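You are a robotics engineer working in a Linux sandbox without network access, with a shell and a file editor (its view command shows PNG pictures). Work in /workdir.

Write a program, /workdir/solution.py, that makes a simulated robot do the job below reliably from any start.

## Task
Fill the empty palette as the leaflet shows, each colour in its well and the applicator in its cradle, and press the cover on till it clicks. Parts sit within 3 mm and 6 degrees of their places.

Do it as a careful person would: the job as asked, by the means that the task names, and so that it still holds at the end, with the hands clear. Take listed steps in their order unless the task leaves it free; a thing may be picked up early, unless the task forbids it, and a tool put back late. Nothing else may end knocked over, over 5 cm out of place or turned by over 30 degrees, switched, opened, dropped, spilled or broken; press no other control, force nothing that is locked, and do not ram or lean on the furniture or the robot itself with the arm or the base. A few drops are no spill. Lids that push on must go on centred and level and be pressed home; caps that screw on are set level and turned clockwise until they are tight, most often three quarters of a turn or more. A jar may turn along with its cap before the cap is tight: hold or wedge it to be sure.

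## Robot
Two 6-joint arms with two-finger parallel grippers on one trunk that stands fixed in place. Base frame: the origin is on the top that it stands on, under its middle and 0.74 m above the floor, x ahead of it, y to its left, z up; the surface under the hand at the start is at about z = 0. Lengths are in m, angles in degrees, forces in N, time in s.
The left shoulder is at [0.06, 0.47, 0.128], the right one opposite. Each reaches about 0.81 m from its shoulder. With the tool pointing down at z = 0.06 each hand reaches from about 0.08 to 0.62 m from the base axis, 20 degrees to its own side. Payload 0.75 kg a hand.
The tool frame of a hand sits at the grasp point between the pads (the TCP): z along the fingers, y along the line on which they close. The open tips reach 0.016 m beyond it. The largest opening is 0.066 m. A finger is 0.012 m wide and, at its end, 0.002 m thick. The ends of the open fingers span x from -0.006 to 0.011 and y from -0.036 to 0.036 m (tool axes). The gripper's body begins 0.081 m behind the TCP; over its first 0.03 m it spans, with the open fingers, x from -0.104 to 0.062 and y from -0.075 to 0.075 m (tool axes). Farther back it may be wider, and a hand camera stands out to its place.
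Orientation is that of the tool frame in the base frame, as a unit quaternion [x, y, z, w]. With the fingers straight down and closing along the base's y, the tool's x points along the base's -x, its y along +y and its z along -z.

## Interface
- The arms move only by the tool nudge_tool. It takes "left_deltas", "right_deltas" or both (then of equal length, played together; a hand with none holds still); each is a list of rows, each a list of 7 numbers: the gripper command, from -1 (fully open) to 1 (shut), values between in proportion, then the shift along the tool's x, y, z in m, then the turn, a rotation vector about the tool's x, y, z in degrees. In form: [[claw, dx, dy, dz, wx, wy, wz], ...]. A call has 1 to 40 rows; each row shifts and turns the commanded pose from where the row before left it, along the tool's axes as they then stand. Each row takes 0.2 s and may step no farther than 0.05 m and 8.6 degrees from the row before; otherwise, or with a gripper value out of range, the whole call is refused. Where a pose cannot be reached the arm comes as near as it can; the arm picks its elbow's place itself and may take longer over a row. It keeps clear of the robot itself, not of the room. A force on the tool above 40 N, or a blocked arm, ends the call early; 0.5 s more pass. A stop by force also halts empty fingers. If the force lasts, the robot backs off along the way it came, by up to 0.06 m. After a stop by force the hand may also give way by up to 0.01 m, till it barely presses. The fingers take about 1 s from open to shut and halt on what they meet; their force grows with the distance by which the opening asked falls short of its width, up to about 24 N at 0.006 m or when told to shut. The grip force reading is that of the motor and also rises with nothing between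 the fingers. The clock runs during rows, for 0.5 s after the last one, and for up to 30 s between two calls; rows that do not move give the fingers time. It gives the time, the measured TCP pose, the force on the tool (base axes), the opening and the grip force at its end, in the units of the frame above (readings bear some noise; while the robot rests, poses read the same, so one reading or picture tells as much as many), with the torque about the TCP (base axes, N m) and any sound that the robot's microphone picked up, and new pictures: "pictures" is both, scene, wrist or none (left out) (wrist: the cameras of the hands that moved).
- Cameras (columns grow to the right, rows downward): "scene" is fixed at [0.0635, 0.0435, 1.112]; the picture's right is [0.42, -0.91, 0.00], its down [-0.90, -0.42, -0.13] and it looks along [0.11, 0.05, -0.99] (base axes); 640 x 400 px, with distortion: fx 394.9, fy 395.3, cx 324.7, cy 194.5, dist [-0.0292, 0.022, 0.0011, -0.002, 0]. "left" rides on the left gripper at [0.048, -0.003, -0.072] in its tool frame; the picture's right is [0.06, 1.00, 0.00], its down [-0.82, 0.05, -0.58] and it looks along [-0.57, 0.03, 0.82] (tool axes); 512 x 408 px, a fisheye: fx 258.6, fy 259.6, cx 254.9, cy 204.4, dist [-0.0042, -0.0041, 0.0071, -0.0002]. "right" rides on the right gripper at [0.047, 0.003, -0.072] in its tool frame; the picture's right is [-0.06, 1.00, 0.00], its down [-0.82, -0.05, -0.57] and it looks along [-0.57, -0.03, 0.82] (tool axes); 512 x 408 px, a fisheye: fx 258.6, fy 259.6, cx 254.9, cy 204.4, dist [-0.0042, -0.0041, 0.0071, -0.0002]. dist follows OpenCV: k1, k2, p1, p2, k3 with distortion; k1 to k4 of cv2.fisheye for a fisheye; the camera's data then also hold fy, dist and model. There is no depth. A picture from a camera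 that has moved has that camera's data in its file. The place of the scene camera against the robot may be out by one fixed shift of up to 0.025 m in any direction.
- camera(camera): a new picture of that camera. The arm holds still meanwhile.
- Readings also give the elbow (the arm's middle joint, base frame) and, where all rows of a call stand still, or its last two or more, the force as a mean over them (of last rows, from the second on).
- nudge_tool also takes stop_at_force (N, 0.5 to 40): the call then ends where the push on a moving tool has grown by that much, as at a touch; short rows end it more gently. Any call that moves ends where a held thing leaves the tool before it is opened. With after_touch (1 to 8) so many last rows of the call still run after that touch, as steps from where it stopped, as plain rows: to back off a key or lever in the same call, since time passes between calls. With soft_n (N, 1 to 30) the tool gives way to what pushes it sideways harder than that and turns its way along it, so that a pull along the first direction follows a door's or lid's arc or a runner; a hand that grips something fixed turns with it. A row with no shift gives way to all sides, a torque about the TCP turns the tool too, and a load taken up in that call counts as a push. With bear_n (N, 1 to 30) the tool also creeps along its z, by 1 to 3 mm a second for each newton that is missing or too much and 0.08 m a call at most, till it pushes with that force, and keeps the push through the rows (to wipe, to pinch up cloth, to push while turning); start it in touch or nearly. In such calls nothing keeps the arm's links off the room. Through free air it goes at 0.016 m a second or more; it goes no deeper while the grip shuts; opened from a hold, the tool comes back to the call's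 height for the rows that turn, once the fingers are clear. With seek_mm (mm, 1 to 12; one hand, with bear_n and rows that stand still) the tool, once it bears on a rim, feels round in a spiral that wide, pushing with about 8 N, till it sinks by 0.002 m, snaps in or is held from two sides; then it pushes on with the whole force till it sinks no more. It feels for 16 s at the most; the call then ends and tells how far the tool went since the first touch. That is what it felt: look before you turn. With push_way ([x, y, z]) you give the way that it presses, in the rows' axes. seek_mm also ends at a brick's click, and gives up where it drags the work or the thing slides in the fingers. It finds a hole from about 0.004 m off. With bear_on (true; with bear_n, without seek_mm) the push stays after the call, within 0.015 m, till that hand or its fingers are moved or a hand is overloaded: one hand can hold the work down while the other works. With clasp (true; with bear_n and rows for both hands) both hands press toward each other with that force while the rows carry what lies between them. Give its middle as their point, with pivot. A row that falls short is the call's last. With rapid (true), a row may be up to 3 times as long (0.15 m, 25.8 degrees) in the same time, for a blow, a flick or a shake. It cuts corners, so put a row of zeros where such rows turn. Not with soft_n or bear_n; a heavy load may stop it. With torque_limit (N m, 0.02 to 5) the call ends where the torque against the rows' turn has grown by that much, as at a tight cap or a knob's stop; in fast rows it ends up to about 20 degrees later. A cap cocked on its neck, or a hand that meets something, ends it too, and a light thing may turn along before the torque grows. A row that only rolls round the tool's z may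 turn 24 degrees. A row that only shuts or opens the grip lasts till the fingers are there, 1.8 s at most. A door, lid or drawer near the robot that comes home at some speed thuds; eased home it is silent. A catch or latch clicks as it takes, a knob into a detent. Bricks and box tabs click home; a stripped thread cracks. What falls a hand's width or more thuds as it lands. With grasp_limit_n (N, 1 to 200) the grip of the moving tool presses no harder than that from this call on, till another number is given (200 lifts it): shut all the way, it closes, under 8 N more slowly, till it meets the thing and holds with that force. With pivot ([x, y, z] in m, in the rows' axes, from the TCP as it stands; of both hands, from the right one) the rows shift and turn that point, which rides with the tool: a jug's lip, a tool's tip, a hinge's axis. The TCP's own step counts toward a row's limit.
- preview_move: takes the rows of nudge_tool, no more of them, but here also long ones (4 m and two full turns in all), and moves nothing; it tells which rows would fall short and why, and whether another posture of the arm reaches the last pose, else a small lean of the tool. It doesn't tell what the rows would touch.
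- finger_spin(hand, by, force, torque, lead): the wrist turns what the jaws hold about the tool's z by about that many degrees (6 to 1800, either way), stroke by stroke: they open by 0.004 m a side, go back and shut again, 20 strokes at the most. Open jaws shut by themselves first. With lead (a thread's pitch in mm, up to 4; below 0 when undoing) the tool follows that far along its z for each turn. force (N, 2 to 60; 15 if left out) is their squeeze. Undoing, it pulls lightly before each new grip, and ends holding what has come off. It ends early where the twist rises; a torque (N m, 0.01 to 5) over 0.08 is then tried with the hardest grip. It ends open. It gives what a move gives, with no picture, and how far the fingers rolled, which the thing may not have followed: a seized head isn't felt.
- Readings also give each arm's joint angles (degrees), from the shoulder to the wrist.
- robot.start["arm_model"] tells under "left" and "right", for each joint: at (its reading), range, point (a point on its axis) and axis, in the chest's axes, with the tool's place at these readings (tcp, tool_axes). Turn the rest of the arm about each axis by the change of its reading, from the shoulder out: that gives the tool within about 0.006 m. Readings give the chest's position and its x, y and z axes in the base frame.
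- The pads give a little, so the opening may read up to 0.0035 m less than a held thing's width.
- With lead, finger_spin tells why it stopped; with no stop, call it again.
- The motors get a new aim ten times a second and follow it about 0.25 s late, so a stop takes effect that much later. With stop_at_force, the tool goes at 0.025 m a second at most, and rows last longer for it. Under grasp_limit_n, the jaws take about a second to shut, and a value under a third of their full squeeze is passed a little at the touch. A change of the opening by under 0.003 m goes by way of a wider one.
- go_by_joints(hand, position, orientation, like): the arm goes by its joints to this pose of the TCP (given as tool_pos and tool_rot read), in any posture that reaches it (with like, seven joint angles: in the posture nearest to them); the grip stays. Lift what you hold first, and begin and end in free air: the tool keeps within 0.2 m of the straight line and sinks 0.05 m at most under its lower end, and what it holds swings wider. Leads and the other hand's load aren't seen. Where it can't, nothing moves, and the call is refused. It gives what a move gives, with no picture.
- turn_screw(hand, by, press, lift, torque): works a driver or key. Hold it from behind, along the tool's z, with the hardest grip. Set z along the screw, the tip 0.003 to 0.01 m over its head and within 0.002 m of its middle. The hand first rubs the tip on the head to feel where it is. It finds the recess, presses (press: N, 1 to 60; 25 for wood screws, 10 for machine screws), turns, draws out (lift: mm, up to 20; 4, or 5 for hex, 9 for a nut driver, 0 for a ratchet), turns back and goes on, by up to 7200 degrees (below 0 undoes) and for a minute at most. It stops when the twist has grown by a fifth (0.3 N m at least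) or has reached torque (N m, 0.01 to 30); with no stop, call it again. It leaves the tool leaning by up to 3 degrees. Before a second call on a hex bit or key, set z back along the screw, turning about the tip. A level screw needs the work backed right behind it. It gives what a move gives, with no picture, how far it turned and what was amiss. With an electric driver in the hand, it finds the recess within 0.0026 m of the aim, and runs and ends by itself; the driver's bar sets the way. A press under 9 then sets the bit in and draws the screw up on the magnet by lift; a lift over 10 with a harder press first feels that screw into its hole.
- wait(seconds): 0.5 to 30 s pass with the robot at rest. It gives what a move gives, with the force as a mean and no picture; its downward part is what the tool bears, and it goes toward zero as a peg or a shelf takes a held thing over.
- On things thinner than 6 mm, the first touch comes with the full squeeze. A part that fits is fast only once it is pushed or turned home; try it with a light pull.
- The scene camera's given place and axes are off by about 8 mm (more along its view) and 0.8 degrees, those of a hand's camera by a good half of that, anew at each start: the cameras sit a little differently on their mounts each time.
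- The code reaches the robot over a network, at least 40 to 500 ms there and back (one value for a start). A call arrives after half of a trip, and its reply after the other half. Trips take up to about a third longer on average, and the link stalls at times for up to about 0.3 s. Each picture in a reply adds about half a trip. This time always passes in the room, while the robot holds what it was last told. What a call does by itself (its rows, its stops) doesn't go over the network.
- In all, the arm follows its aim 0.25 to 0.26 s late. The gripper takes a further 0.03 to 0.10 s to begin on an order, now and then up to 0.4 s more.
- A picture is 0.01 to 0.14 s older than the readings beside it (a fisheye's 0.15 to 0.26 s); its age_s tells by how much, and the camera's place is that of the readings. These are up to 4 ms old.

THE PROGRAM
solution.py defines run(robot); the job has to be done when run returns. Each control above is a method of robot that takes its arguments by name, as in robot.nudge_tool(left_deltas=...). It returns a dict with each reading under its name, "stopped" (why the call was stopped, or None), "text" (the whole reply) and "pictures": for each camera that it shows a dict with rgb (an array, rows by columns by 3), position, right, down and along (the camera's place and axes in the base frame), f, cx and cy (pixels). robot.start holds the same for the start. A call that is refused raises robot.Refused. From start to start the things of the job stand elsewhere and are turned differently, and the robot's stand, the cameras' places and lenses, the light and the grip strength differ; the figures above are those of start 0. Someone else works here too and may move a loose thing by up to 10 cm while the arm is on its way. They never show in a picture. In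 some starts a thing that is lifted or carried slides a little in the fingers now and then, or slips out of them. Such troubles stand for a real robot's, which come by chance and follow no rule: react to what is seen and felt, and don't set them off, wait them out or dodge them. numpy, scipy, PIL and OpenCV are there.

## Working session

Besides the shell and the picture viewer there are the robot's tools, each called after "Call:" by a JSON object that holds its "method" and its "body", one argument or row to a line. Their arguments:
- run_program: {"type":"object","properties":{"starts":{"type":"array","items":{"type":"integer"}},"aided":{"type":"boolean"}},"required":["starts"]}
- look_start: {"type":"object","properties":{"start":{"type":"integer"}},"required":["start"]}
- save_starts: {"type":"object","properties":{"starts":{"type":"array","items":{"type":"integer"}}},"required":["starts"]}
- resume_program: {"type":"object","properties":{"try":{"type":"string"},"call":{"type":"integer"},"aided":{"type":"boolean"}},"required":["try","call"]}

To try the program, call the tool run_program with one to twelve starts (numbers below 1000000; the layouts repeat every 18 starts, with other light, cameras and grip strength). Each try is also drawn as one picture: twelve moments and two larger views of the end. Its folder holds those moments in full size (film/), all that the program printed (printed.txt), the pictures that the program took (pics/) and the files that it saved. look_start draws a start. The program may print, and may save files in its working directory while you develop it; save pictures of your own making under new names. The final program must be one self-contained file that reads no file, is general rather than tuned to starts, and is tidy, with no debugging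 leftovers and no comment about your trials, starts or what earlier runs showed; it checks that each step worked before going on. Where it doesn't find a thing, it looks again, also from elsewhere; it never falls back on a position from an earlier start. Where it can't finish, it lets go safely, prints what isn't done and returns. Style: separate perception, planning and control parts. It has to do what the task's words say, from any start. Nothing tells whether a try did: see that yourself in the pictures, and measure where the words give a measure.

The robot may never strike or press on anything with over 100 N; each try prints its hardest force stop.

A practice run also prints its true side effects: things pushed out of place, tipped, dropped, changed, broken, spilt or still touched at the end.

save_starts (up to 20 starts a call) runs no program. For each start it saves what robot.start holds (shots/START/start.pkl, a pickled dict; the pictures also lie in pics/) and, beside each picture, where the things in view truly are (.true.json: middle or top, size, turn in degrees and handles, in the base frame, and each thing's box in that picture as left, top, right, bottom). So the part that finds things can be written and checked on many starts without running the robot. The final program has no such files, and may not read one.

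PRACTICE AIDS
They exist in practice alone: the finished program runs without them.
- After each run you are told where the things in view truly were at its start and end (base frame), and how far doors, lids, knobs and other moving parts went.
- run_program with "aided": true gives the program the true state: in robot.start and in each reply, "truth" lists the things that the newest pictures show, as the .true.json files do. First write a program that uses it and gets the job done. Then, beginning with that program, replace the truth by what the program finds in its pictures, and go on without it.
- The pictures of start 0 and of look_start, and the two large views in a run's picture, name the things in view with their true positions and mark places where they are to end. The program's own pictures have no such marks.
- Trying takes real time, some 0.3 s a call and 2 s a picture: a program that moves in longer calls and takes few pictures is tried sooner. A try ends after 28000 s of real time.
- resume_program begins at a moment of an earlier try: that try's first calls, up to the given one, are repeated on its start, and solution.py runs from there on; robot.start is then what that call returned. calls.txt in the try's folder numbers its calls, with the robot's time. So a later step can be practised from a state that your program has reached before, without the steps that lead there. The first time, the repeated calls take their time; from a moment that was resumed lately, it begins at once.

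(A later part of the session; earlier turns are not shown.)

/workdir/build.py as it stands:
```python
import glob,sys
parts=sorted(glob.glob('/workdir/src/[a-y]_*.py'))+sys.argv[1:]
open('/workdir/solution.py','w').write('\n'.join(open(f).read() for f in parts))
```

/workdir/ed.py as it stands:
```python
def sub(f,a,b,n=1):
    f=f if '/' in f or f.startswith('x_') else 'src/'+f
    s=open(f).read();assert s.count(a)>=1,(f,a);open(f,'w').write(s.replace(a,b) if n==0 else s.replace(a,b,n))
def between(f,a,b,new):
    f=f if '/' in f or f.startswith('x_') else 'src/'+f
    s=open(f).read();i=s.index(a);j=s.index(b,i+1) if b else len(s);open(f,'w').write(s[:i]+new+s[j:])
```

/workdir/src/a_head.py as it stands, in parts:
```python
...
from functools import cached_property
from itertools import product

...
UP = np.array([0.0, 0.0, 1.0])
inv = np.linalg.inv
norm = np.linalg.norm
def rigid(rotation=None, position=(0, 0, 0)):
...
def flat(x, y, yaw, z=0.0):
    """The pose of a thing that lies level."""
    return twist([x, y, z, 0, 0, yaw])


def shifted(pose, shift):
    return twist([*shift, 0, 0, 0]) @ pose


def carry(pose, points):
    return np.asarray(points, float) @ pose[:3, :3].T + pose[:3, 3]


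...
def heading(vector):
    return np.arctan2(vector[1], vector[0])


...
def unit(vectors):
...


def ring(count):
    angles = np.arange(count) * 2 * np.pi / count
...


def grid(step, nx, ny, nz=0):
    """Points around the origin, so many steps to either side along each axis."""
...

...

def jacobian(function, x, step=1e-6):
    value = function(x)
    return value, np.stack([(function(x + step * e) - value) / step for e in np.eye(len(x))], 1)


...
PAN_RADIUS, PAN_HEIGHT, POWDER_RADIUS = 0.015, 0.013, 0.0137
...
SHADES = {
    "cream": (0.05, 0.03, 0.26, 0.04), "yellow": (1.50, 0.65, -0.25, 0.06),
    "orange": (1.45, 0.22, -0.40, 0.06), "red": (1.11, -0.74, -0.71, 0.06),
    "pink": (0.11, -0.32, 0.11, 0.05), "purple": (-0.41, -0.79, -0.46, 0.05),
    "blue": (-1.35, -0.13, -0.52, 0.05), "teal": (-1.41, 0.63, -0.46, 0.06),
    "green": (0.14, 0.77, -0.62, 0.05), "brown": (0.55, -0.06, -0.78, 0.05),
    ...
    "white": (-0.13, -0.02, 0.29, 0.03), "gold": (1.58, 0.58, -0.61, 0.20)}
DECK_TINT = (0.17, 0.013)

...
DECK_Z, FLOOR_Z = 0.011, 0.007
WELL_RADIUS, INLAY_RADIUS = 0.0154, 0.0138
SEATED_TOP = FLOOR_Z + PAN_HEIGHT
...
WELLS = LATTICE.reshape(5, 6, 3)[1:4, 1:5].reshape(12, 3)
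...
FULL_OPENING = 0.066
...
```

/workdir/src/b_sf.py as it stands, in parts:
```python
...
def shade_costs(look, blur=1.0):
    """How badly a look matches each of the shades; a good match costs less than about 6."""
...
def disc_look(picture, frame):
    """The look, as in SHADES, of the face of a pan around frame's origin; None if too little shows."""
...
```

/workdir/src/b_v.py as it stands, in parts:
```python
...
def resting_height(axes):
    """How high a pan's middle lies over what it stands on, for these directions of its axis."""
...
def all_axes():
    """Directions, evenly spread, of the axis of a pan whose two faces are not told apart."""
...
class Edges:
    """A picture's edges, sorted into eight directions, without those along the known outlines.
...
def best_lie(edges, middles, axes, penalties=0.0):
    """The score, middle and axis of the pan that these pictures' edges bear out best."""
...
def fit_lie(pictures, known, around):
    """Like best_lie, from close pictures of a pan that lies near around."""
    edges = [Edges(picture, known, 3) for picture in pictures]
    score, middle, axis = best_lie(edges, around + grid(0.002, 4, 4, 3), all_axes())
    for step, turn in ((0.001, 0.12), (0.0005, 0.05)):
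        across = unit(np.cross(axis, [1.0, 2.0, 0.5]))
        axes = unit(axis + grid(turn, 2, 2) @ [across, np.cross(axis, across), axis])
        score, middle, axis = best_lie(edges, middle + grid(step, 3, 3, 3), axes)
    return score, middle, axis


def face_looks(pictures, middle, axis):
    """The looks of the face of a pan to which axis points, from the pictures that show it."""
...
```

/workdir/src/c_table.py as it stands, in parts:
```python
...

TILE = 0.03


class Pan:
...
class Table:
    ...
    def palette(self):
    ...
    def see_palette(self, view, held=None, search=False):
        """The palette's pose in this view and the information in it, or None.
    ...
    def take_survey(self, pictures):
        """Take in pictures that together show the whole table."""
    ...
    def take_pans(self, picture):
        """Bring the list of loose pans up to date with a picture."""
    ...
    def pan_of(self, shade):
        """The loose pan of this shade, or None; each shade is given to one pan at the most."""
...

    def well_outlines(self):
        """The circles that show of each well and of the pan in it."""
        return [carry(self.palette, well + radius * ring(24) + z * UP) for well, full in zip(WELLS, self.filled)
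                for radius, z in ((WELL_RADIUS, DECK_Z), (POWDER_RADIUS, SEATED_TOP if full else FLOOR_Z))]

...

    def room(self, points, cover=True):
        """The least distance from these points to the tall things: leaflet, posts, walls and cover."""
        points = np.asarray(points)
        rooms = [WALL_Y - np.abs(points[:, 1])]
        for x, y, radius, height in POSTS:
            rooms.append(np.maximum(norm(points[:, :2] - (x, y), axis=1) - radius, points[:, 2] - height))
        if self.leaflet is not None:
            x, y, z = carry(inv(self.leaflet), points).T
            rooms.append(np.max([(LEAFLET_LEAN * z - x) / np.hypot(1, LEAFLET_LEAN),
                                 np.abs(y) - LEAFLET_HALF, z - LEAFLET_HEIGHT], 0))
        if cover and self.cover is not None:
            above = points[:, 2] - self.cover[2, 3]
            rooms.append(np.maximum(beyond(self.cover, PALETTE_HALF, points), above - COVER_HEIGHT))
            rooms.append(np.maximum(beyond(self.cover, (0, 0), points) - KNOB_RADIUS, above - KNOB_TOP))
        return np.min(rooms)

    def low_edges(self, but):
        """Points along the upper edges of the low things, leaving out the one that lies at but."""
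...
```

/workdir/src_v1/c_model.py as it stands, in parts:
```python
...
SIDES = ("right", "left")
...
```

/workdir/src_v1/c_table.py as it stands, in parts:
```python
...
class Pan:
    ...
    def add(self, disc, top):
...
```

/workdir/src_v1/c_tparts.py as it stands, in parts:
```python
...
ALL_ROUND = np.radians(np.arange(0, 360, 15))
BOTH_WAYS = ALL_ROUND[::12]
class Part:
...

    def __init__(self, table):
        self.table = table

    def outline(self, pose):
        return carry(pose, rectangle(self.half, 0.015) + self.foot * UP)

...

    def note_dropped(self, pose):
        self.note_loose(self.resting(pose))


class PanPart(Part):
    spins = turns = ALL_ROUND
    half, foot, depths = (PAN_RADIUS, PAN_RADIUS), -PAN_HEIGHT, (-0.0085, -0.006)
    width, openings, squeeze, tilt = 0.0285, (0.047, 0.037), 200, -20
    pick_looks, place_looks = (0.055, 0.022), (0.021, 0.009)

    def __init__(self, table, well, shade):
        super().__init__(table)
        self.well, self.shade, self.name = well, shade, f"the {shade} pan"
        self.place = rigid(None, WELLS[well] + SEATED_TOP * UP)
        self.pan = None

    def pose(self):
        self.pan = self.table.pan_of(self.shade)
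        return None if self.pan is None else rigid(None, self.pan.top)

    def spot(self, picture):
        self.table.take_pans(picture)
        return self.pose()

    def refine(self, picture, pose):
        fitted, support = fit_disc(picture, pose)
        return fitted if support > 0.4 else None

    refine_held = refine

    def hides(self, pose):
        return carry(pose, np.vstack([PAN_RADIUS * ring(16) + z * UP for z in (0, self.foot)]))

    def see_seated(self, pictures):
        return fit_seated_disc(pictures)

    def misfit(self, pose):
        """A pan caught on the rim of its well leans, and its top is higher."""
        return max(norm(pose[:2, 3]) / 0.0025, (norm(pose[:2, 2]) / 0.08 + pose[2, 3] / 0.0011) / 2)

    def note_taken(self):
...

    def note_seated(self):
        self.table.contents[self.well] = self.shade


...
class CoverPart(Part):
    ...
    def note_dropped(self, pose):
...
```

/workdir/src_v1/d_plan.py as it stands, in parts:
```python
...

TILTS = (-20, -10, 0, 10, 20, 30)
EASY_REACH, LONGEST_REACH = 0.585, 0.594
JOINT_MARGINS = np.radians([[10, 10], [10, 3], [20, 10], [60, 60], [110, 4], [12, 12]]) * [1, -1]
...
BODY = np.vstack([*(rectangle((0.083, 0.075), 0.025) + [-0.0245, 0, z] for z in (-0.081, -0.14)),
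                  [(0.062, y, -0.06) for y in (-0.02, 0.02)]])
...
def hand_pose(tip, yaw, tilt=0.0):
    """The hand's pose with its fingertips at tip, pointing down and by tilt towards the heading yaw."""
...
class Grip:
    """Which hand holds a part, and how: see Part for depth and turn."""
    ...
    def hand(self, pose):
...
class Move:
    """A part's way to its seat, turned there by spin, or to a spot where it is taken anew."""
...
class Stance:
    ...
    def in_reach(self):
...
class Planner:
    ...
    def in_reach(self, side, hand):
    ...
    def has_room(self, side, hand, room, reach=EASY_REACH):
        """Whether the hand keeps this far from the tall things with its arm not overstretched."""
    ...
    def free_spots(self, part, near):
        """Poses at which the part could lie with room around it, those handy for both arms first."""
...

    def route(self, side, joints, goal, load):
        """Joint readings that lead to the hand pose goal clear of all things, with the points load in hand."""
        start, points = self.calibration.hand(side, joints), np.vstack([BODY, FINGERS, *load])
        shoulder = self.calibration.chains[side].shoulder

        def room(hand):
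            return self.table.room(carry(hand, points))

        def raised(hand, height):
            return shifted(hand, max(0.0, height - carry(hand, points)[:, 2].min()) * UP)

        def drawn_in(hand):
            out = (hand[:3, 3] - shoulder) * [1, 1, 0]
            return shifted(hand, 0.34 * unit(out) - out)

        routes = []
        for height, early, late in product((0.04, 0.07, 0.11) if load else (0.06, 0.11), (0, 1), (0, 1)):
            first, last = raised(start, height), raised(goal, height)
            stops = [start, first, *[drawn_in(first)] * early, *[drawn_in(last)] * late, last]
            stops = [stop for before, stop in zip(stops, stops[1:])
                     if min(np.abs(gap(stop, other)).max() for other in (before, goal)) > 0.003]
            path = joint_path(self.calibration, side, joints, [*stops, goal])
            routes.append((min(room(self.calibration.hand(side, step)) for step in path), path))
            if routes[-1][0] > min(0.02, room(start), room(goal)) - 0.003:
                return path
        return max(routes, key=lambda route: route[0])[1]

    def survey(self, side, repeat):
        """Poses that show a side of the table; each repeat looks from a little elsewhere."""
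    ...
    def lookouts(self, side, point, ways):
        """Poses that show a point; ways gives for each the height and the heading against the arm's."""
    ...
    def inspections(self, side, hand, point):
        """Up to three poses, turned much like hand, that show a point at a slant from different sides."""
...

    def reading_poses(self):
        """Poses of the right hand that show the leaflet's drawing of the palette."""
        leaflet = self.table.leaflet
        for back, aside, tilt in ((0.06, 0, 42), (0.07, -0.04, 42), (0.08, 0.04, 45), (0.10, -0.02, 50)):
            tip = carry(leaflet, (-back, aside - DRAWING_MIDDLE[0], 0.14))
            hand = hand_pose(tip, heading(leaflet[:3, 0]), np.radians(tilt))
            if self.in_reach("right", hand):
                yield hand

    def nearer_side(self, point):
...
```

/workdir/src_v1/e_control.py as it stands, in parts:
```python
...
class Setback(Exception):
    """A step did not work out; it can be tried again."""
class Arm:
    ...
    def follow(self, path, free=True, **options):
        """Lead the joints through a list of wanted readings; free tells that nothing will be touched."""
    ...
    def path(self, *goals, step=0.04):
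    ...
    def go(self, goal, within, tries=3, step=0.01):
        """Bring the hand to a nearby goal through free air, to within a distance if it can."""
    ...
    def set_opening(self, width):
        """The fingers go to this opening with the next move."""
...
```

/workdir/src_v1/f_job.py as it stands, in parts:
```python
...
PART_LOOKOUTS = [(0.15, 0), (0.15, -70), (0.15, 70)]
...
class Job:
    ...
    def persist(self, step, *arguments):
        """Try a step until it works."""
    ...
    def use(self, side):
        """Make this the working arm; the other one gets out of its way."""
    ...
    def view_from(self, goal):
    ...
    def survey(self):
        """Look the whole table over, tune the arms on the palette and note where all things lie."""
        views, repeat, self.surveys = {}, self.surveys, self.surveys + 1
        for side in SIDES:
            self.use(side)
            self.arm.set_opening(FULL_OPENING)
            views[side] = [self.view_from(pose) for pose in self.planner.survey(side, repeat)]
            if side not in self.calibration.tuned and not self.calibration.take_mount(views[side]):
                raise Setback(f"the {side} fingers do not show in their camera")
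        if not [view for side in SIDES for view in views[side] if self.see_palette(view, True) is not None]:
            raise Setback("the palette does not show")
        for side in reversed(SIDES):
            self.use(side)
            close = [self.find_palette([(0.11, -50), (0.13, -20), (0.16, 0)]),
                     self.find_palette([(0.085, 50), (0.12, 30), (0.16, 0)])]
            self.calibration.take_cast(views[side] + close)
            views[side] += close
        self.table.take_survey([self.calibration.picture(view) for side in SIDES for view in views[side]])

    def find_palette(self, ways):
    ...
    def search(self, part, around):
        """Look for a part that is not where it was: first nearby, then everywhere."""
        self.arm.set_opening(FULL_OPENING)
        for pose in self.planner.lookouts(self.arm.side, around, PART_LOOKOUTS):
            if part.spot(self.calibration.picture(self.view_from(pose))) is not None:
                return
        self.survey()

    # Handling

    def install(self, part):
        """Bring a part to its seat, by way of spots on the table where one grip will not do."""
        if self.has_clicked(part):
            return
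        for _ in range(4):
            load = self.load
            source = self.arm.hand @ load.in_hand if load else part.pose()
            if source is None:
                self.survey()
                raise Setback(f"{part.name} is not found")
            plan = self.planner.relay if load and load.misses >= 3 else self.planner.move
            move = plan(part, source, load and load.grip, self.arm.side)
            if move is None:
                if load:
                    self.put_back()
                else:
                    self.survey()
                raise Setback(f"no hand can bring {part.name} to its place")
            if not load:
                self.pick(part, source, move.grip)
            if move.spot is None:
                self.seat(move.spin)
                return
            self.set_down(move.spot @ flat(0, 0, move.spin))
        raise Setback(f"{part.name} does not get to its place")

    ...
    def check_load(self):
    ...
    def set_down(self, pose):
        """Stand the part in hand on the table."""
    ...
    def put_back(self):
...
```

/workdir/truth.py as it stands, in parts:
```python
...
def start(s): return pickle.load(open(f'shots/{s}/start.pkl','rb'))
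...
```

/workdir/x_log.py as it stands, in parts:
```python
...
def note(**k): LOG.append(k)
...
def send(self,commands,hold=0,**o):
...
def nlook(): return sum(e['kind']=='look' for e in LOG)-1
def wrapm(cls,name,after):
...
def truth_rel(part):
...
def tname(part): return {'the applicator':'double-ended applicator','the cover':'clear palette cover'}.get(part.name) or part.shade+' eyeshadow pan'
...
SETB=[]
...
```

```bash
cd /workdir && cat ed.py && cat > /tmp/e.py <<'EOF'
from ed import *
sub('src/b_v.py','around + grid(0.002, 4, 4, 3), all_axes())','around + grid(0.002, 6, 6, 4), all_axes())')
between('src/c_table.py','    def well_outlines(self):','    def room(self, points','''    def well_outlines(self, but=None):
        """The circles that show of each well and of the pan in it, leaving out an empty well at but."""
        return [carry(self.palette, well + radius * ring(24) + z * UP) for well, full in zip(WELLS, self.filled)
                if full or but is None or norm((carry(self.palette, well) - but)[:2]) > 0.015
                for radius, z in ((WELL_RADIUS, DECK_Z), (POWDER_RADIUS, SEATED_TOP if full else FLOOR_Z))]

    def blocked_wells(self, pictures):
        """Points over the wells that should be empty but do not show their dark floor."""
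        places = []
        for floor in carry(self.palette, WELLS[~self.filled] + FLOOR_Z * UP):
            looks = [look for picture in pictures if unit(picture.eye - floor)[2] > 0.6
                     and (look := disc_look(picture, rigid(None, floor))) is not None]
            if looks and np.median(looks, 0)[2] > -0.6:
                places.append(floor + 0.011 * UP)
        return places

    def fallen_pans(self, pictures, tiles, others):
        """The middles of what looks like a pan lying any way round, the likeliest first.

        tiles are the middles of the squares to be searched, others the places of pans that do not count.
        """
        edges, axes, found = [Edges(picture, self.well_outlines(), 3) for picture in pictures], all_axes(), []
        for tile, z in product(tiles, np.arange(0.006, 0.031, 0.004)):
            middles = tile + grid(TILE / 9, 4, 4) + z * UP
            middles = middles[distances(middles, others) > 0.018]
            resting = np.abs(z - self.floor(tile) - resting_height(axes)) < 0.009
            if len(middles) and resting.any() and self.room([tile]) > -0.01:
                found.append(best_lie(edges, middles, axes[resting]))
        return [middle for score, middle, _ in sorted(found, key=lambda lie: -lie[0])
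                if score > 0.04 and self.room([middle * [1, 1, 0]]) > 0.006]

    def headroom(self, points, edges):
        """How high these points stay over the table and over the edges of low things."""
        near = norm(points[:, None, :2] - edges[:, :2], axis=2) < 0.03
        return np.min(points[:, 2] - (near * edges[:, 2]).max(1))

''')
sub('src/a_head.py','def jacobian(','''def distances(points, others):
    """How far each point lies from the nearest of the others, seen from above."""
    return norm(np.asarray(points)[..., None, :2] - np.reshape(others, (-1, 3))[:, :2], axis=-1).min(-1, initial=1.0)


def jacobian(''')
sub('src/a_head.py','DECK_TINT = (0.17, 0.013)','DECK_TINT, METAL_TINT = (0.17, 0.013), (-0.15, -0.02)')
sub('src/c_tparts.py','''    def __init__(self, table):
        self.table = table

    def outline''','''    def __init__(self, table):
        self.table = table
        self.stray = None

    def outline''')
sub('src/c_tparts.py','''    def note_seated(self):
        self.table.contents[self.well] = self.shade
''','''    def note_dropped(self, pose):
        self.note_taken()
        self.stray = StrayPan(self, pose[:3, 3])

    def note_seated(self):
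        self.table.contents[self.well] = self.shade


class StrayPan(Part):
    """A pan that has fallen, until it lies upright again.

    Its frame is level, at its middle; its powder faces away from straight up by lean, towards x.
    """
    half, foot = PanPart.half, -0.011
    width, openings, squeeze = PanPart.width, (0.047, 0.047), PanPart.squeeze
    pick_looks = (0.055, 0.025)

    def __init__(self, part, place):
        super().__init__(part.table)
        self.name, self.shade = part.name, part.shade
        self.others = [pan.top for pan in self.table.pans]
        self.frame, self.lean = self.resting(rigid(None, place)), 0.0

    @property
    def middle(self):
        return self.frame[:3, 3]

    @property
    def axis(self):
        return np.sin(self.lean) * self.frame[:3, 0] + np.cos(self.lean) * UP

    @property
    def turns(self):
        return ALL_ROUND if np.sin(self.lean) < 0.2 else BOTH_WAYS

    @property
    def depth(self):
        return max(-0.004 - 0.004 * np.sin(self.lean), self.table.floor(self.middle) + 0.002 - self.middle[2])

    def likely_places(self, pictures, tiles):
        """Where the pictures suggest that it lies, the likeliest first."""
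        pan, places = self.table.pan_of(self.shade), []
        for place in ([pan.top - PAN_HEIGHT / 2 * UP] if pan else []) + self.table.blocked_wells(pictures) \\
                + self.table.fallen_pans(pictures, tiles, self.others):
            if distances(place, places) > 0.015:
                places.append(place)
        return places

    def recognise(self, pictures, around):
        """Take in close pictures of a place; tells whether the pan lies there."""
        score, middle, axis = fit_lie(pictures, self.table.well_outlines(but=around), around)
        faces = {way: face_looks(pictures, middle, way * axis) for way in (1, -1)}
        index = list(SHADES).index(self.shade)
        lead = sum(way * (4.5 - min(shade_costs(look)[index], 9)) for way in faces for look in faces[way])
        way = 1 if lead > 0 else -1
        painted = faces[-way] and norm(np.median(faces[-way], 0)[:2] - METAL_TINT) > 0.35
        if score < 0.25 or painted or distances(middle, self.others) < 0.012:
            return False
        self.frame, self.lean = flat(*middle[:2], heading(way * axis), middle[2]), np.arccos(way * axis[2])
        self.table.pans = [pan for pan in self.table.pans if distances(pan.top, middle) > 0.018]
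        return True

    def spot(self, picture):
        return self.frame

    def refine(self, picture, pose):
        edges = [Edges(picture, self.table.well_outlines(but=self.middle), 3)]
        score, middle, _ = best_lie(edges, pose[:3, 3] + grid(0.0007, 10, 10), self.axis[None])
        return rigid(pose[:3, :3], middle) if score > 0.1 else None

    def refine_held(self, picture, pose):
        return None

    def note_taken(self):
        pass

    def note_loose(self, pose):
        self.frame = pose
''')
sub('src/d_plan.py','''    def route(self, side''','''    def tipped(self, stray, side, poses, tilt, turns):
        """The grips, with their stances, in which a hand has this tilt at a fallen pan; the best first."""
        options = []
        for pose in poses:
            edges = self.table.low_edges(but=stray.middle)
            for turn in turns:
                grip = Grip(side, tilt, stray.depth, turn)
                stance = self.stance(side, grip.hand(pose), stray, stray.openings[0], edges, None)
                if stance.cost < np.inf and self.table.headroom(carry(stance.hand, BODY), edges[::3]) > 0.012:
                    options.append((stance.cost, grip, stance))
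        return ((grip, stance) for _, grip, stance in sorted(options, key=lambda option: option[0]) if stance.in_reach)

    def righting(self, stray, at_hand):
        """The best move that sets a fallen pan down upright, or at least nearer to that; or None.

        The hand tips it over by taking it at one tilt and letting go of it at another.
        """
        spots, moves = self.free_spots(stray, stray.middle)[:6], []
        for side in SIDES:
            picks = [pick for tilt in TIPPING_TILTS
                     for pick in islice(self.tipped(stray, side, [stray.frame], tilt, stray.turns), 2)]
            places = [place for tilt in TIPPING_TILTS
                      for place in islice(self.tipped(stray, side, spots, tilt, ALL_ROUND[::2]), bool(picks))]
            for (grip, pick), (last_grip, place) in product(picks, places):
                motion = place.hand @ inv(pick.hand)
                axis, spot = motion[:3, :3] @ stray.axis, motion @ stray.frame
                spot[2, 3] = self.table.floor(spot[:3, 3]) + resting_height(axis)
                lean = np.degrees(np.arccos(np.clip(axis[2], -1, 1)))
                outcome = min(rest / 9 + ((lean - rest) / play) ** 4 for rest, play in RESTING_LEANS)
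                extra = 1.0 * (side != at_hand) + ((grip.tilt + 10) / 35) ** 2 + (last_grip.tilt / 45) ** 2
                moves.append(Move(pick.cost + place.cost + outcome + extra, grip, 0.0, spot))
        return min(moves, key=lambda move: move.cost, default=None)

    def route(self, side''')
sub('src/d_plan.py','TILTS = (-20, -10, 0, 10, 20, 30)\n','''TILTS, TIPPING_TILTS = (-20, -10, 0, 10, 20, 30), (-35, -30, -20, -10, 0, 10, 20, 30, 40, 45, 50)
# The leans (degrees) at which a pan comes to rest, and how far from each it may safely be let go.
RESTING_LEANS = ((0, 35), (90, 12), (180, 35))
''')
sub('src/a_head.py','from itertools import product','from itertools import islice, product')
sub('src/f_job.py','''        self.table.take_survey([self.calibration.picture(view) for side in SIDES for view in views[side]])
''','''        pictures = [self.calibration.picture(view) for side in SIDES for view in views[side]]
        self.table.take_survey(pictures)
        return pictures
''')
sub('src/f_job.py','''    # Handling
''','''    def examine(self, stray, place):
        """Look closely at a place from several sides; tells whether the fallen pan lies there."""
        self.use(self.planner.nearer_side(place))
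        self.arm.set_opening(FULL_OPENING)
        views = [self.view_from(pose) for pose in self.planner.close_ups(self.arm.side, place)]
        for view in views:
            self.see_palette(view)
        return len(views) > 1 and stray.recognise([self.calibration.picture(view) for view in views], place)

    def find_stray(self, stray):
        """Find a fallen pan where it fell, else nearby, else anywhere; tells whether that worked."""
        around = stray.middle
        if self.examine(stray, around):
            return True
        pictures = [self.calibration.picture(self.view_from(pose))
                    for pose in self.planner.lookouts(self.arm.side, around, PART_LOOKOUTS)]
        for picture in pictures:
            self.table.take_pans(picture)
        if any(self.examine(stray, place)
               for place in stray.likely_places(pictures, around * [1, 1, 0] + grid(TILE, 4, 4))[:3]):
            return True
        return any(self.examine(stray, place) for place in stray.likely_places(self.survey(), TABLE_TILES)[:6])

    # Handling

    def retrieve(self, part):
        """Stand a fallen pan upright again."""
        stray = part.stray
        if self.load:
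            self.put_back()
        for _ in range(5):
            if not self.find_stray(stray):
                part.stray = None
                raise Setback(f"{part.name} is not found")
            if stray.lean < 0.2:
                part.stray = None
                part.note_loose(rigid(None, stray.middle + PAN_HEIGHT / 2 * UP))
                return
            move = self.planner.righting(stray, self.arm.side)
            if move is None:
                raise Setback(f"no hand can stand {part.name} upright")
            self.pick(stray, stray.frame, move.grip)
            self.set_down(move.spot)
        raise Setback(f"{part.name} does not come to lie upright")
''')
sub('src/f_job.py','''            return
        for _ in range(4):
            load = self.load
''','''            return
        if part.stray:
            self.retrieve(part)
        for _ in range(4):
            load = self.load
''')
sub('src/c_table.py','TILE = 0.03\n','''TILE = 0.03
TABLE_TILES = grid(TILE, 10, 18) + [0.33, 0, 0]
''')
sub('src/d_plan.py','''    def reading_poses(self):''','''    def close_ups(self, side, point):
        """Poses that show a point from above and from several sides."""
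        above = list(self.lookouts(side, point, [(0.08, 0)]))
        return above + [pose for hand in above for pose in self.inspections(side, hand, point)]

    def reading_poses(self):''')
EOF
PYTHONPATH=. python /tmp/e.py && python build.py && python -c "import solution" && cat dev.py | head -40
```

```text
def sub(f,a,b,n=1):
    f=f if '/' in f or f.startswith('x_') else 'src/'+f
    s=open(f).read();assert s.count(a)>=1,(f,a);open(f,'w').write(s.replace(a,b) if n==0 else s.replace(a,b,n))
def between(f,a,b,new):
    f=f if '/' in f or f.startswith('x_') else 'src/'+f
    s=open(f).read();i=s.index(a);j=s.index(b,i+1) if b else len(s);open(f,'w').write(s[:i]+new+s[j:])
import os
os.environ['OMP_NUM_THREADS']='1';os.environ['OPENBLAS_NUM_THREADS']='1'
import glob,pickle,sys,time,json
import numpy as np
np.set_printoptions(precision=4, suppress=True, linewidth=200)
exec(compile(''.join(open(f).read() for f in sorted(glob.glob('/workdir/src/[a-y]_*.py'))),'sol','exec'))
from mont import mont
def camT(p): return rigid(np.array([p['right'],p['down'],p['along']],float).T,p['position'])
def toolT(r,h): return rigid(Rotation.from_quat(r[h+'_tool_rot']).as_matrix(),r[h+'_tool_pos'])
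def show(pic,pts=(),scale=1,col=(0,0,255),mask=True):
    im=pic.rgb[...,::-1].copy()
    if mask: im[pic.clear<.5]=im[pic.clear<.5]*.6+[50,0,0]
    im=cv2.resize(im.astype(np.uint8),None,fx=scale,fy=scale,interpolation=cv2.INTER_CUBIC)
    for q in np.reshape(pts,(-1,2)):
        if np.isfinite(q).all(): cv2.circle(im,tuple(np.round((q+.5)*scale-.5).astype(int).tolist()),1,col,-1)
    return cv2.rotate(im,cv2.ROTATE_180)
```

```bash
cd /workdir && cat > x_tum.py <<'EOF'

# practice harness: tumbling drops
PANS_N=int("@N@");RNG=[None];DONE=set()
def _do(self):
    self.persist(self.survey)
    shades=list(SHADES)[:12]
    order=list(range(12)) if "@SH@"=="0" else RNG[0].permutation(12)
    parts=[PanPart(self.table,w,shades[w]) for w in order][:PANS_N]
    for part in parts:
        try: self.persist(self.install,part)
        except Setback:
            print('FAILED',part.name,truth_rel(part),TRUE.get(tname(part)));SETB.append('FAILED '+part.name)
            if self.load: self.put_back()
Job.do=_do
def _tumble(s,r,part,*a):
    if part.name in DONE or not isinstance(part,PanPart): return
    DONE.add(part.name);R=RNG[0];arm=s.arm;src=arm.hand[:3,3];pal=s.table.palette[:3,3]
    for _ in range(300):
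        u=R.choice([R.uniform(0,1),R.uniform(0,.2),1.]);p=(src+(pal-src)*u+R.uniform(-.06,.06,3))*[1,1,0]+R.uniform(.055,.09)*UP
        h=hand_pose(p,heading(-arm.hand[:3,0])+R.uniform(-1,1),np.radians(s.load.grip.tilt+R.uniform(55,80)))
        if s.planner.has_room(arm.side,h,.03) and s.planner.in_reach(arm.side,h) and carry(h,BODY)[:,2].min()>.04: break
    else: print('no drop');return
    arm.follow(s.route(h));arm.set_opening(.045);arm.send([],hold=3);arm.claw=1.
    g=hand_pose((p+R.uniform(-.03,.03,3))*[1,1,0]+.09*UP,heading(-h[:3,0]))
    arm.view(s.route(g) if s.planner.in_reach(arm.side,g) else arm.path(shifted(h,.02*UP)))
    t=TRUE.get(tname(part));print('DROPPED',part.name,'at',p*1e3,t and (t['centre'],t['tilt']));SETB.append(f"DROPPED {part.name} {t and (t['centre'],t['tilt'])}")
    s.check_load()
wrapm(Job,'pick',_tumble)
_run2=run
def run(robot):
    RNG[0]=np.random.default_rng(int(abs(np.sum(robot.start['left_tool_pos'])+np.sum(robot.start['right_wrist_force']))*1e5));_run2(robot)
EOF
cat > x_slog.py <<'EOF'

LAST=[None]
_fl=fit_lie
def fit_lie(p,k,a):
    r=_fl(p,k,a);LAST[0]=r;return r
def _rec(s,r,pics,around):
    sc,m,ax=LAST[0];t=TRUE.get(tname(s));i=list(SHADES).index(s.shade)
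    cs=[[round(float(shade_costs(l)[i]),1) for l in face_looks(pics,m,w*ax)] for w in (1,-1)]
    print(f'  recognise #{nlook()} n{len(pics)} {s.shade} {r} score {sc:.2f} at',m*1e3,'from',(m-around)*1e3,f'axis {np.degrees(np.arccos(ax[2])):.0f} costs {cs} lean {np.degrees(s.lean):.0f}','TRUE',t and ((m-t['centre'])*1e3,t['tilt']))
    note(kind='rec',n=nlook(),count=len(pics),poses=[p.pose for p in pics],around=around,shade=s.shade,truth=t,state=JOB[0].calibration.state.copy(),filled=s.table.filled,fit=LAST[0],others=s.others)
wrapm(StrayPan,'recognise',_rec)
_bl=best_lie
def best_lie(*a):
    r=_bl(*a);LAST.append(r);del LAST[1:-1];return r
wrapm(StrayPan,'refine',lambda s,r,p,pose:print(f'    stray refine {LAST[-1][0]:.2f}',(LAST[-1][1]-pose[:3,3])*1e3))
def _lp(s,r,*a):
    t=TRUE.get(tname(s));print('  likely',len(r),'rank',t and [i for i,p in enumerate(r) if distances(p,t['centre'])<.014][:1],[(p*1e3).round().astype(int).tolist() for p in r[:6]])
wrapm(StrayPan,'likely_places',_lp)
def _ri(s,m,st,side):
    if m is None: print('  righting None');return
    h=m.spot@inv(st.frame)@m.grip.hand(st.frame);ax=(m.spot@inv(st.frame))[:3,:3]@st.axis
    print(f'  righting {m.grip.side} tilt {m.grip.tilt} -> {np.degrees(np.arccos(-h[2,2])):.0f} lean {np.degrees(st.lean):.0f} -> {np.degrees(np.arccos(np.clip(ax[2],-1,1))):.0f} d{m.grip.depth*1e3:.1f} c{m.cost:.1f} spot',m.spot[:3,3]*1e3)
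wrapm(Planner,'righting',_ri)
EOF
cat > mt.sh <<'EOF'
#!/bin/bash
# mt.sh pans shuffled
sed "s/@N@/$1/;s/@SH@/$2/" x_tum.py > /tmp/x_t.py; cat x_log.py x_slog.py /tmp/x_t.py > /tmp/x_all.py; python build.py /tmp/x_all.py
EOF
chmod +x mt.sh; ./mt.sh 4 1; python -c "import solution"
```

```text
(no output)
```

Call:
{"method": "run_program", "body": {
  "starts": [3,8],
  "aided": true
}}

```text
start 3: the program ran to its end; ended at 2863 s after 689 calls; force stops 0; side effects: none; picture: runs/025_start3/film.png
truly, at the start (base frame, m): empty palette middle [0.345, -0.068, 0.009], turned -90.0 degrees; cream eyeshadow pan middle [0.267, 0.298, 0.011], turned 88.0 degrees; yellow eyeshadow pan middle [0.439, 0.23, 0.011], turned -68.0 degrees; orange eyeshadow pan middle [0.158, 0.247, 0.007], turned 131.0 degrees; red eyeshadow pan middle [0.35, 0.408, 0.007], turned -142.0 degrees; pink eyeshadow pan middle [0.158, 0.156, 0.007], turned -120.0 degrees; purple eyeshadow pan middle [0.225, -0.104, 0.007], turned 83.0 degrees; blue eyeshadow pan middle [0.204, -0.161, 0.007], turned -109.0 degrees; teal eyeshadow pan middle [0.396, 0.171, 0.011], turned 107.0 degrees; green eyeshadow pan middle [0.473, -0.069, 0.007], turned 102.0 degrees; brown eyeshadow pan middle [0.28, 0.227, 0.011], turned 75.0 degrees; grey eyeshadow pan middle [0.174, 0.08, 0.007], turned -136.0 degrees; black eyeshadow pan middle [0.565, 0.157, 0.007], turned -79.0 degrees; double-ended applicator middle [0.181, -0.034, 0.005], turned -96.0 degrees; clear palette cover middle [0.333, -0.357, 0.024], turned -98.0 degrees; white eyeshadow pan middle [0.317, 0.163, 0.011], turned 90.0 degrees
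truly, at the end (base frame, m): empty palette middle [0.345, -0.068, 0.009], turned -90.0 degrees; cream eyeshadow pan middle [0.267, 0.298, 0.011], turned 88.0 degrees; yellow eyeshadow pan middle [0.398, -0.045, 0.014], turned -172.0 degrees; orange eyeshadow pan middle [0.158, 0.247, 0.007], turned 131.0 degrees; red eyeshadow pan middle [0.35, 0.408, 0.007], turned -142.0 degrees; pink eyeshadow pan middle [0.158, 0.156, 0.007], turned -120.0 degrees; purple eyeshadow pan middle [0.222, -0.097, 0.007], turned 79.0 degrees; blue eyeshadow pan middle [0.07, -0.043, 0.015], turned -67.0 degrees; teal eyeshadow pan middle [0.396, 0.171, 0.011], turned 107.0 degrees; green eyeshadow pan middle [0.355, -0.046, 0.022], turned 99.0 degrees; brown eyeshadow pan middle [0.28, 0.227, 0.011], turned 75.0 degrees; grey eyeshadow pan middle [0.314, -0.091, 0.014], turned -88.0 degrees; black eyeshadow pan middle [0.565, 0.157, 0.007], turned -79.0 degrees; double-ended applicator middle [0.181, -0.034, 0.005], turned -96.0 degrees; clear palette cover middle [0.333, -0.357, 0.024], turned -98.0 degrees; palette cover tray middle [0.305, -0.353, 0.005], turned -98.0 degrees
                                                                                                                                                                                                                                                                                                                                                                                                                                                                                                                                                                                                                                                                                                                                                                                                                                                                                                                                                                                                                                                                                                                                   
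SETBACKS
  DROPPED the grey pan ([0.351, -0.069, 0.019], 180)
  107s #18 the grey pan is not in the fingers
  432s #77 the grey pan is not found
  DROPPED the green pan ([0.355, -0.046, 0.022], 92)
  504s #86 the green pan is not in the fingers
  800s #141 the green pan is not found
  862s #157 the green pan is not found
  942s #173 the green pan is not found
  1019s #189 the green pan is not found
  1098s #205 the green pan is not found
  1174s #221 the green pan is not found
  1251s #237 the green pan is not found
  1329s #253 the green pan is not found
  1407s #269 the green pan is not found
  1487s #285 the green pan is not found
  1564s #301 the green pan is not found
  FAILED the green pan
  DROPPED the yellow pan ([0.392, 0.04, 0.013], 30)
  1605s #304 the yellow pan is not in the fingers
  DROPPED the blue pan ([0.07, -0.043, 0.015], 92)
  1781s #330 the blue pan is not in the fingers
  2089s #389 the blue pan is not found
  2157s #405 the blue pan is not found
  2237s #421 the blue pan is not found
  2313s #437 the blue pan is not found
  2386s #453 the blue pan is not found
  2462s #469 the blue pan is not found
  2542s #485 the blue pan is not found
  2622s #501 the blue pan is not found
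  2696s #517 the blue pan is not found
  2771s #533 the blue pan is not found
  2846s #549 the blue pan is not found
  FAILED the blue pan
END t 2863.1 cpu 667.011625731 looks 549 sends 687

start 8: the program ran to its end; ended at 748 s after 229 calls; force stops 0; side effects: none; picture: runs/025_start8/film.png
truly, at the start (base frame, m): empty palette middle [0.311, -0.058, 0.009], turned 19.0 degrees; cream eyeshadow pan middle [0.368, 0.393, 0.007], turned 8.0 degrees; yellow eyeshadow pan middle [0.589, 0.157, 0.007], turned -91.0 degrees; orange eyeshadow pan middle [0.29, 0.225, 0.011], turned 33.0 degrees; red eyeshadow pan middle [0.444, 0.15, 0.011], turned 164.0 degrees; pink eyeshadow pan middle [0.484, -0.089, 0.007], turned 140.0 degrees; purple eyeshadow pan middle [0.263, 0.104, 0.011], turned -75.0 degrees; blue eyeshadow pan middle [0.266, 0.297, 0.011], turned 156.0 degrees; teal eyeshadow pan middle [0.563, 0.279, 0.007], turned 93.0 degrees; green eyeshadow pan middle [0.282, 0.378, 0.007], turned 74.0 degrees; brown eyeshadow pan middle [0.226, 0.401, 0.007], turned 76.0 degrees; grey eyeshadow pan middle [0.142, 0.046, 0.007], turned -179.0 degrees; black eyeshadow pan middle [0.116, 0.101, 0.007], turned -141.0 degrees; double-ended applicator middle [0.145, -0.233, 0.005], turned 159.0 degrees; clear palette cover middle [0.377, -0.324, 0.024], turned -91.0 degrees; palette cover tray middle [0.349, -0.324, 0.005], turned -91.0 degrees
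truly, at the end (base frame, m): empty palette middle [0.311, -0.058, 0.009], turned 19.0 degrees; cream eyeshadow pan middle [0.229, -0.03, 0.014], turned -83.0 degrees; yellow eyeshadow pan middle [0.589, 0.157, 0.007], turned -91.0 degrees; orange eyeshadow pan middle [0.316, 0.0, 0.014], turned 52.0 degrees; red eyeshadow pan middle [0.444, 0.15, 0.011], turned 164.0 degrees; pink eyeshadow pan middle [0.487, -0.092, 0.007], turned 141.0 degrees; purple eyeshadow pan middle [0.263, 0.104, 0.011], turned -75.0 degrees; blue eyeshadow pan middle [0.266, 0.297, 0.011], turned 156.0 degrees; teal eyeshadow pan middle [0.563, 0.279, 0.007], turned 93.0 degrees; green eyeshadow pan middle [0.358, 0.349, 0.007], turned 73.0 degrees; brown eyeshadow pan middle [0.226, 0.401, 0.007], turned 76.0 degrees; grey eyeshadow pan middle [0.343, -0.079, 0.014], turned 70.0 degrees; black eyeshadow pan middle [0.386, -0.064, 0.014], turned 49.0 degrees; double-ended applicator middle [0.145, -0.233, 0.005], turned 159.0 degrees; clear palette cover middle [0.377, -0.324, 0.024], turned -91.0 degrees; palette cover tray middle [0.349, -0.324, 0.005], turned -91.0 degrees
                                                                                                                                                                                                                                                                                                                                                                                                                                                                                                                                                                                                                                                                                                                                                                                                                                                                                                                                                                                                                                                                                                                                                                                                                                                                       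                                                                                                                                                                                                                                                                                                                                                                                                                                                                                                                                                                                                                                                                                                                                                                                               
SETBACKS
  DROPPED the grey pan ([0.47, -0.073, 0.013], 36)
  113s #18 the grey pan is not in the fingers
  180s #31 the fingers do not get down to the grey pan
  DROPPED the orange pan ([0.387, -0.064, 0.014], 0)
  327s #51 the orange pan is not in the fingers
  DROPPED the cream pan ([0.282, -0.058, 0.022], 92)
  468s #71 the cream pan is not in the fingers
  DROPPED the black pan ([0.34, -0.118, 0.019], 0)
  653s #97 the black pan is not in the fingers
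END t 748.2 cpu 89.385488873 looks 113 sends 228
```

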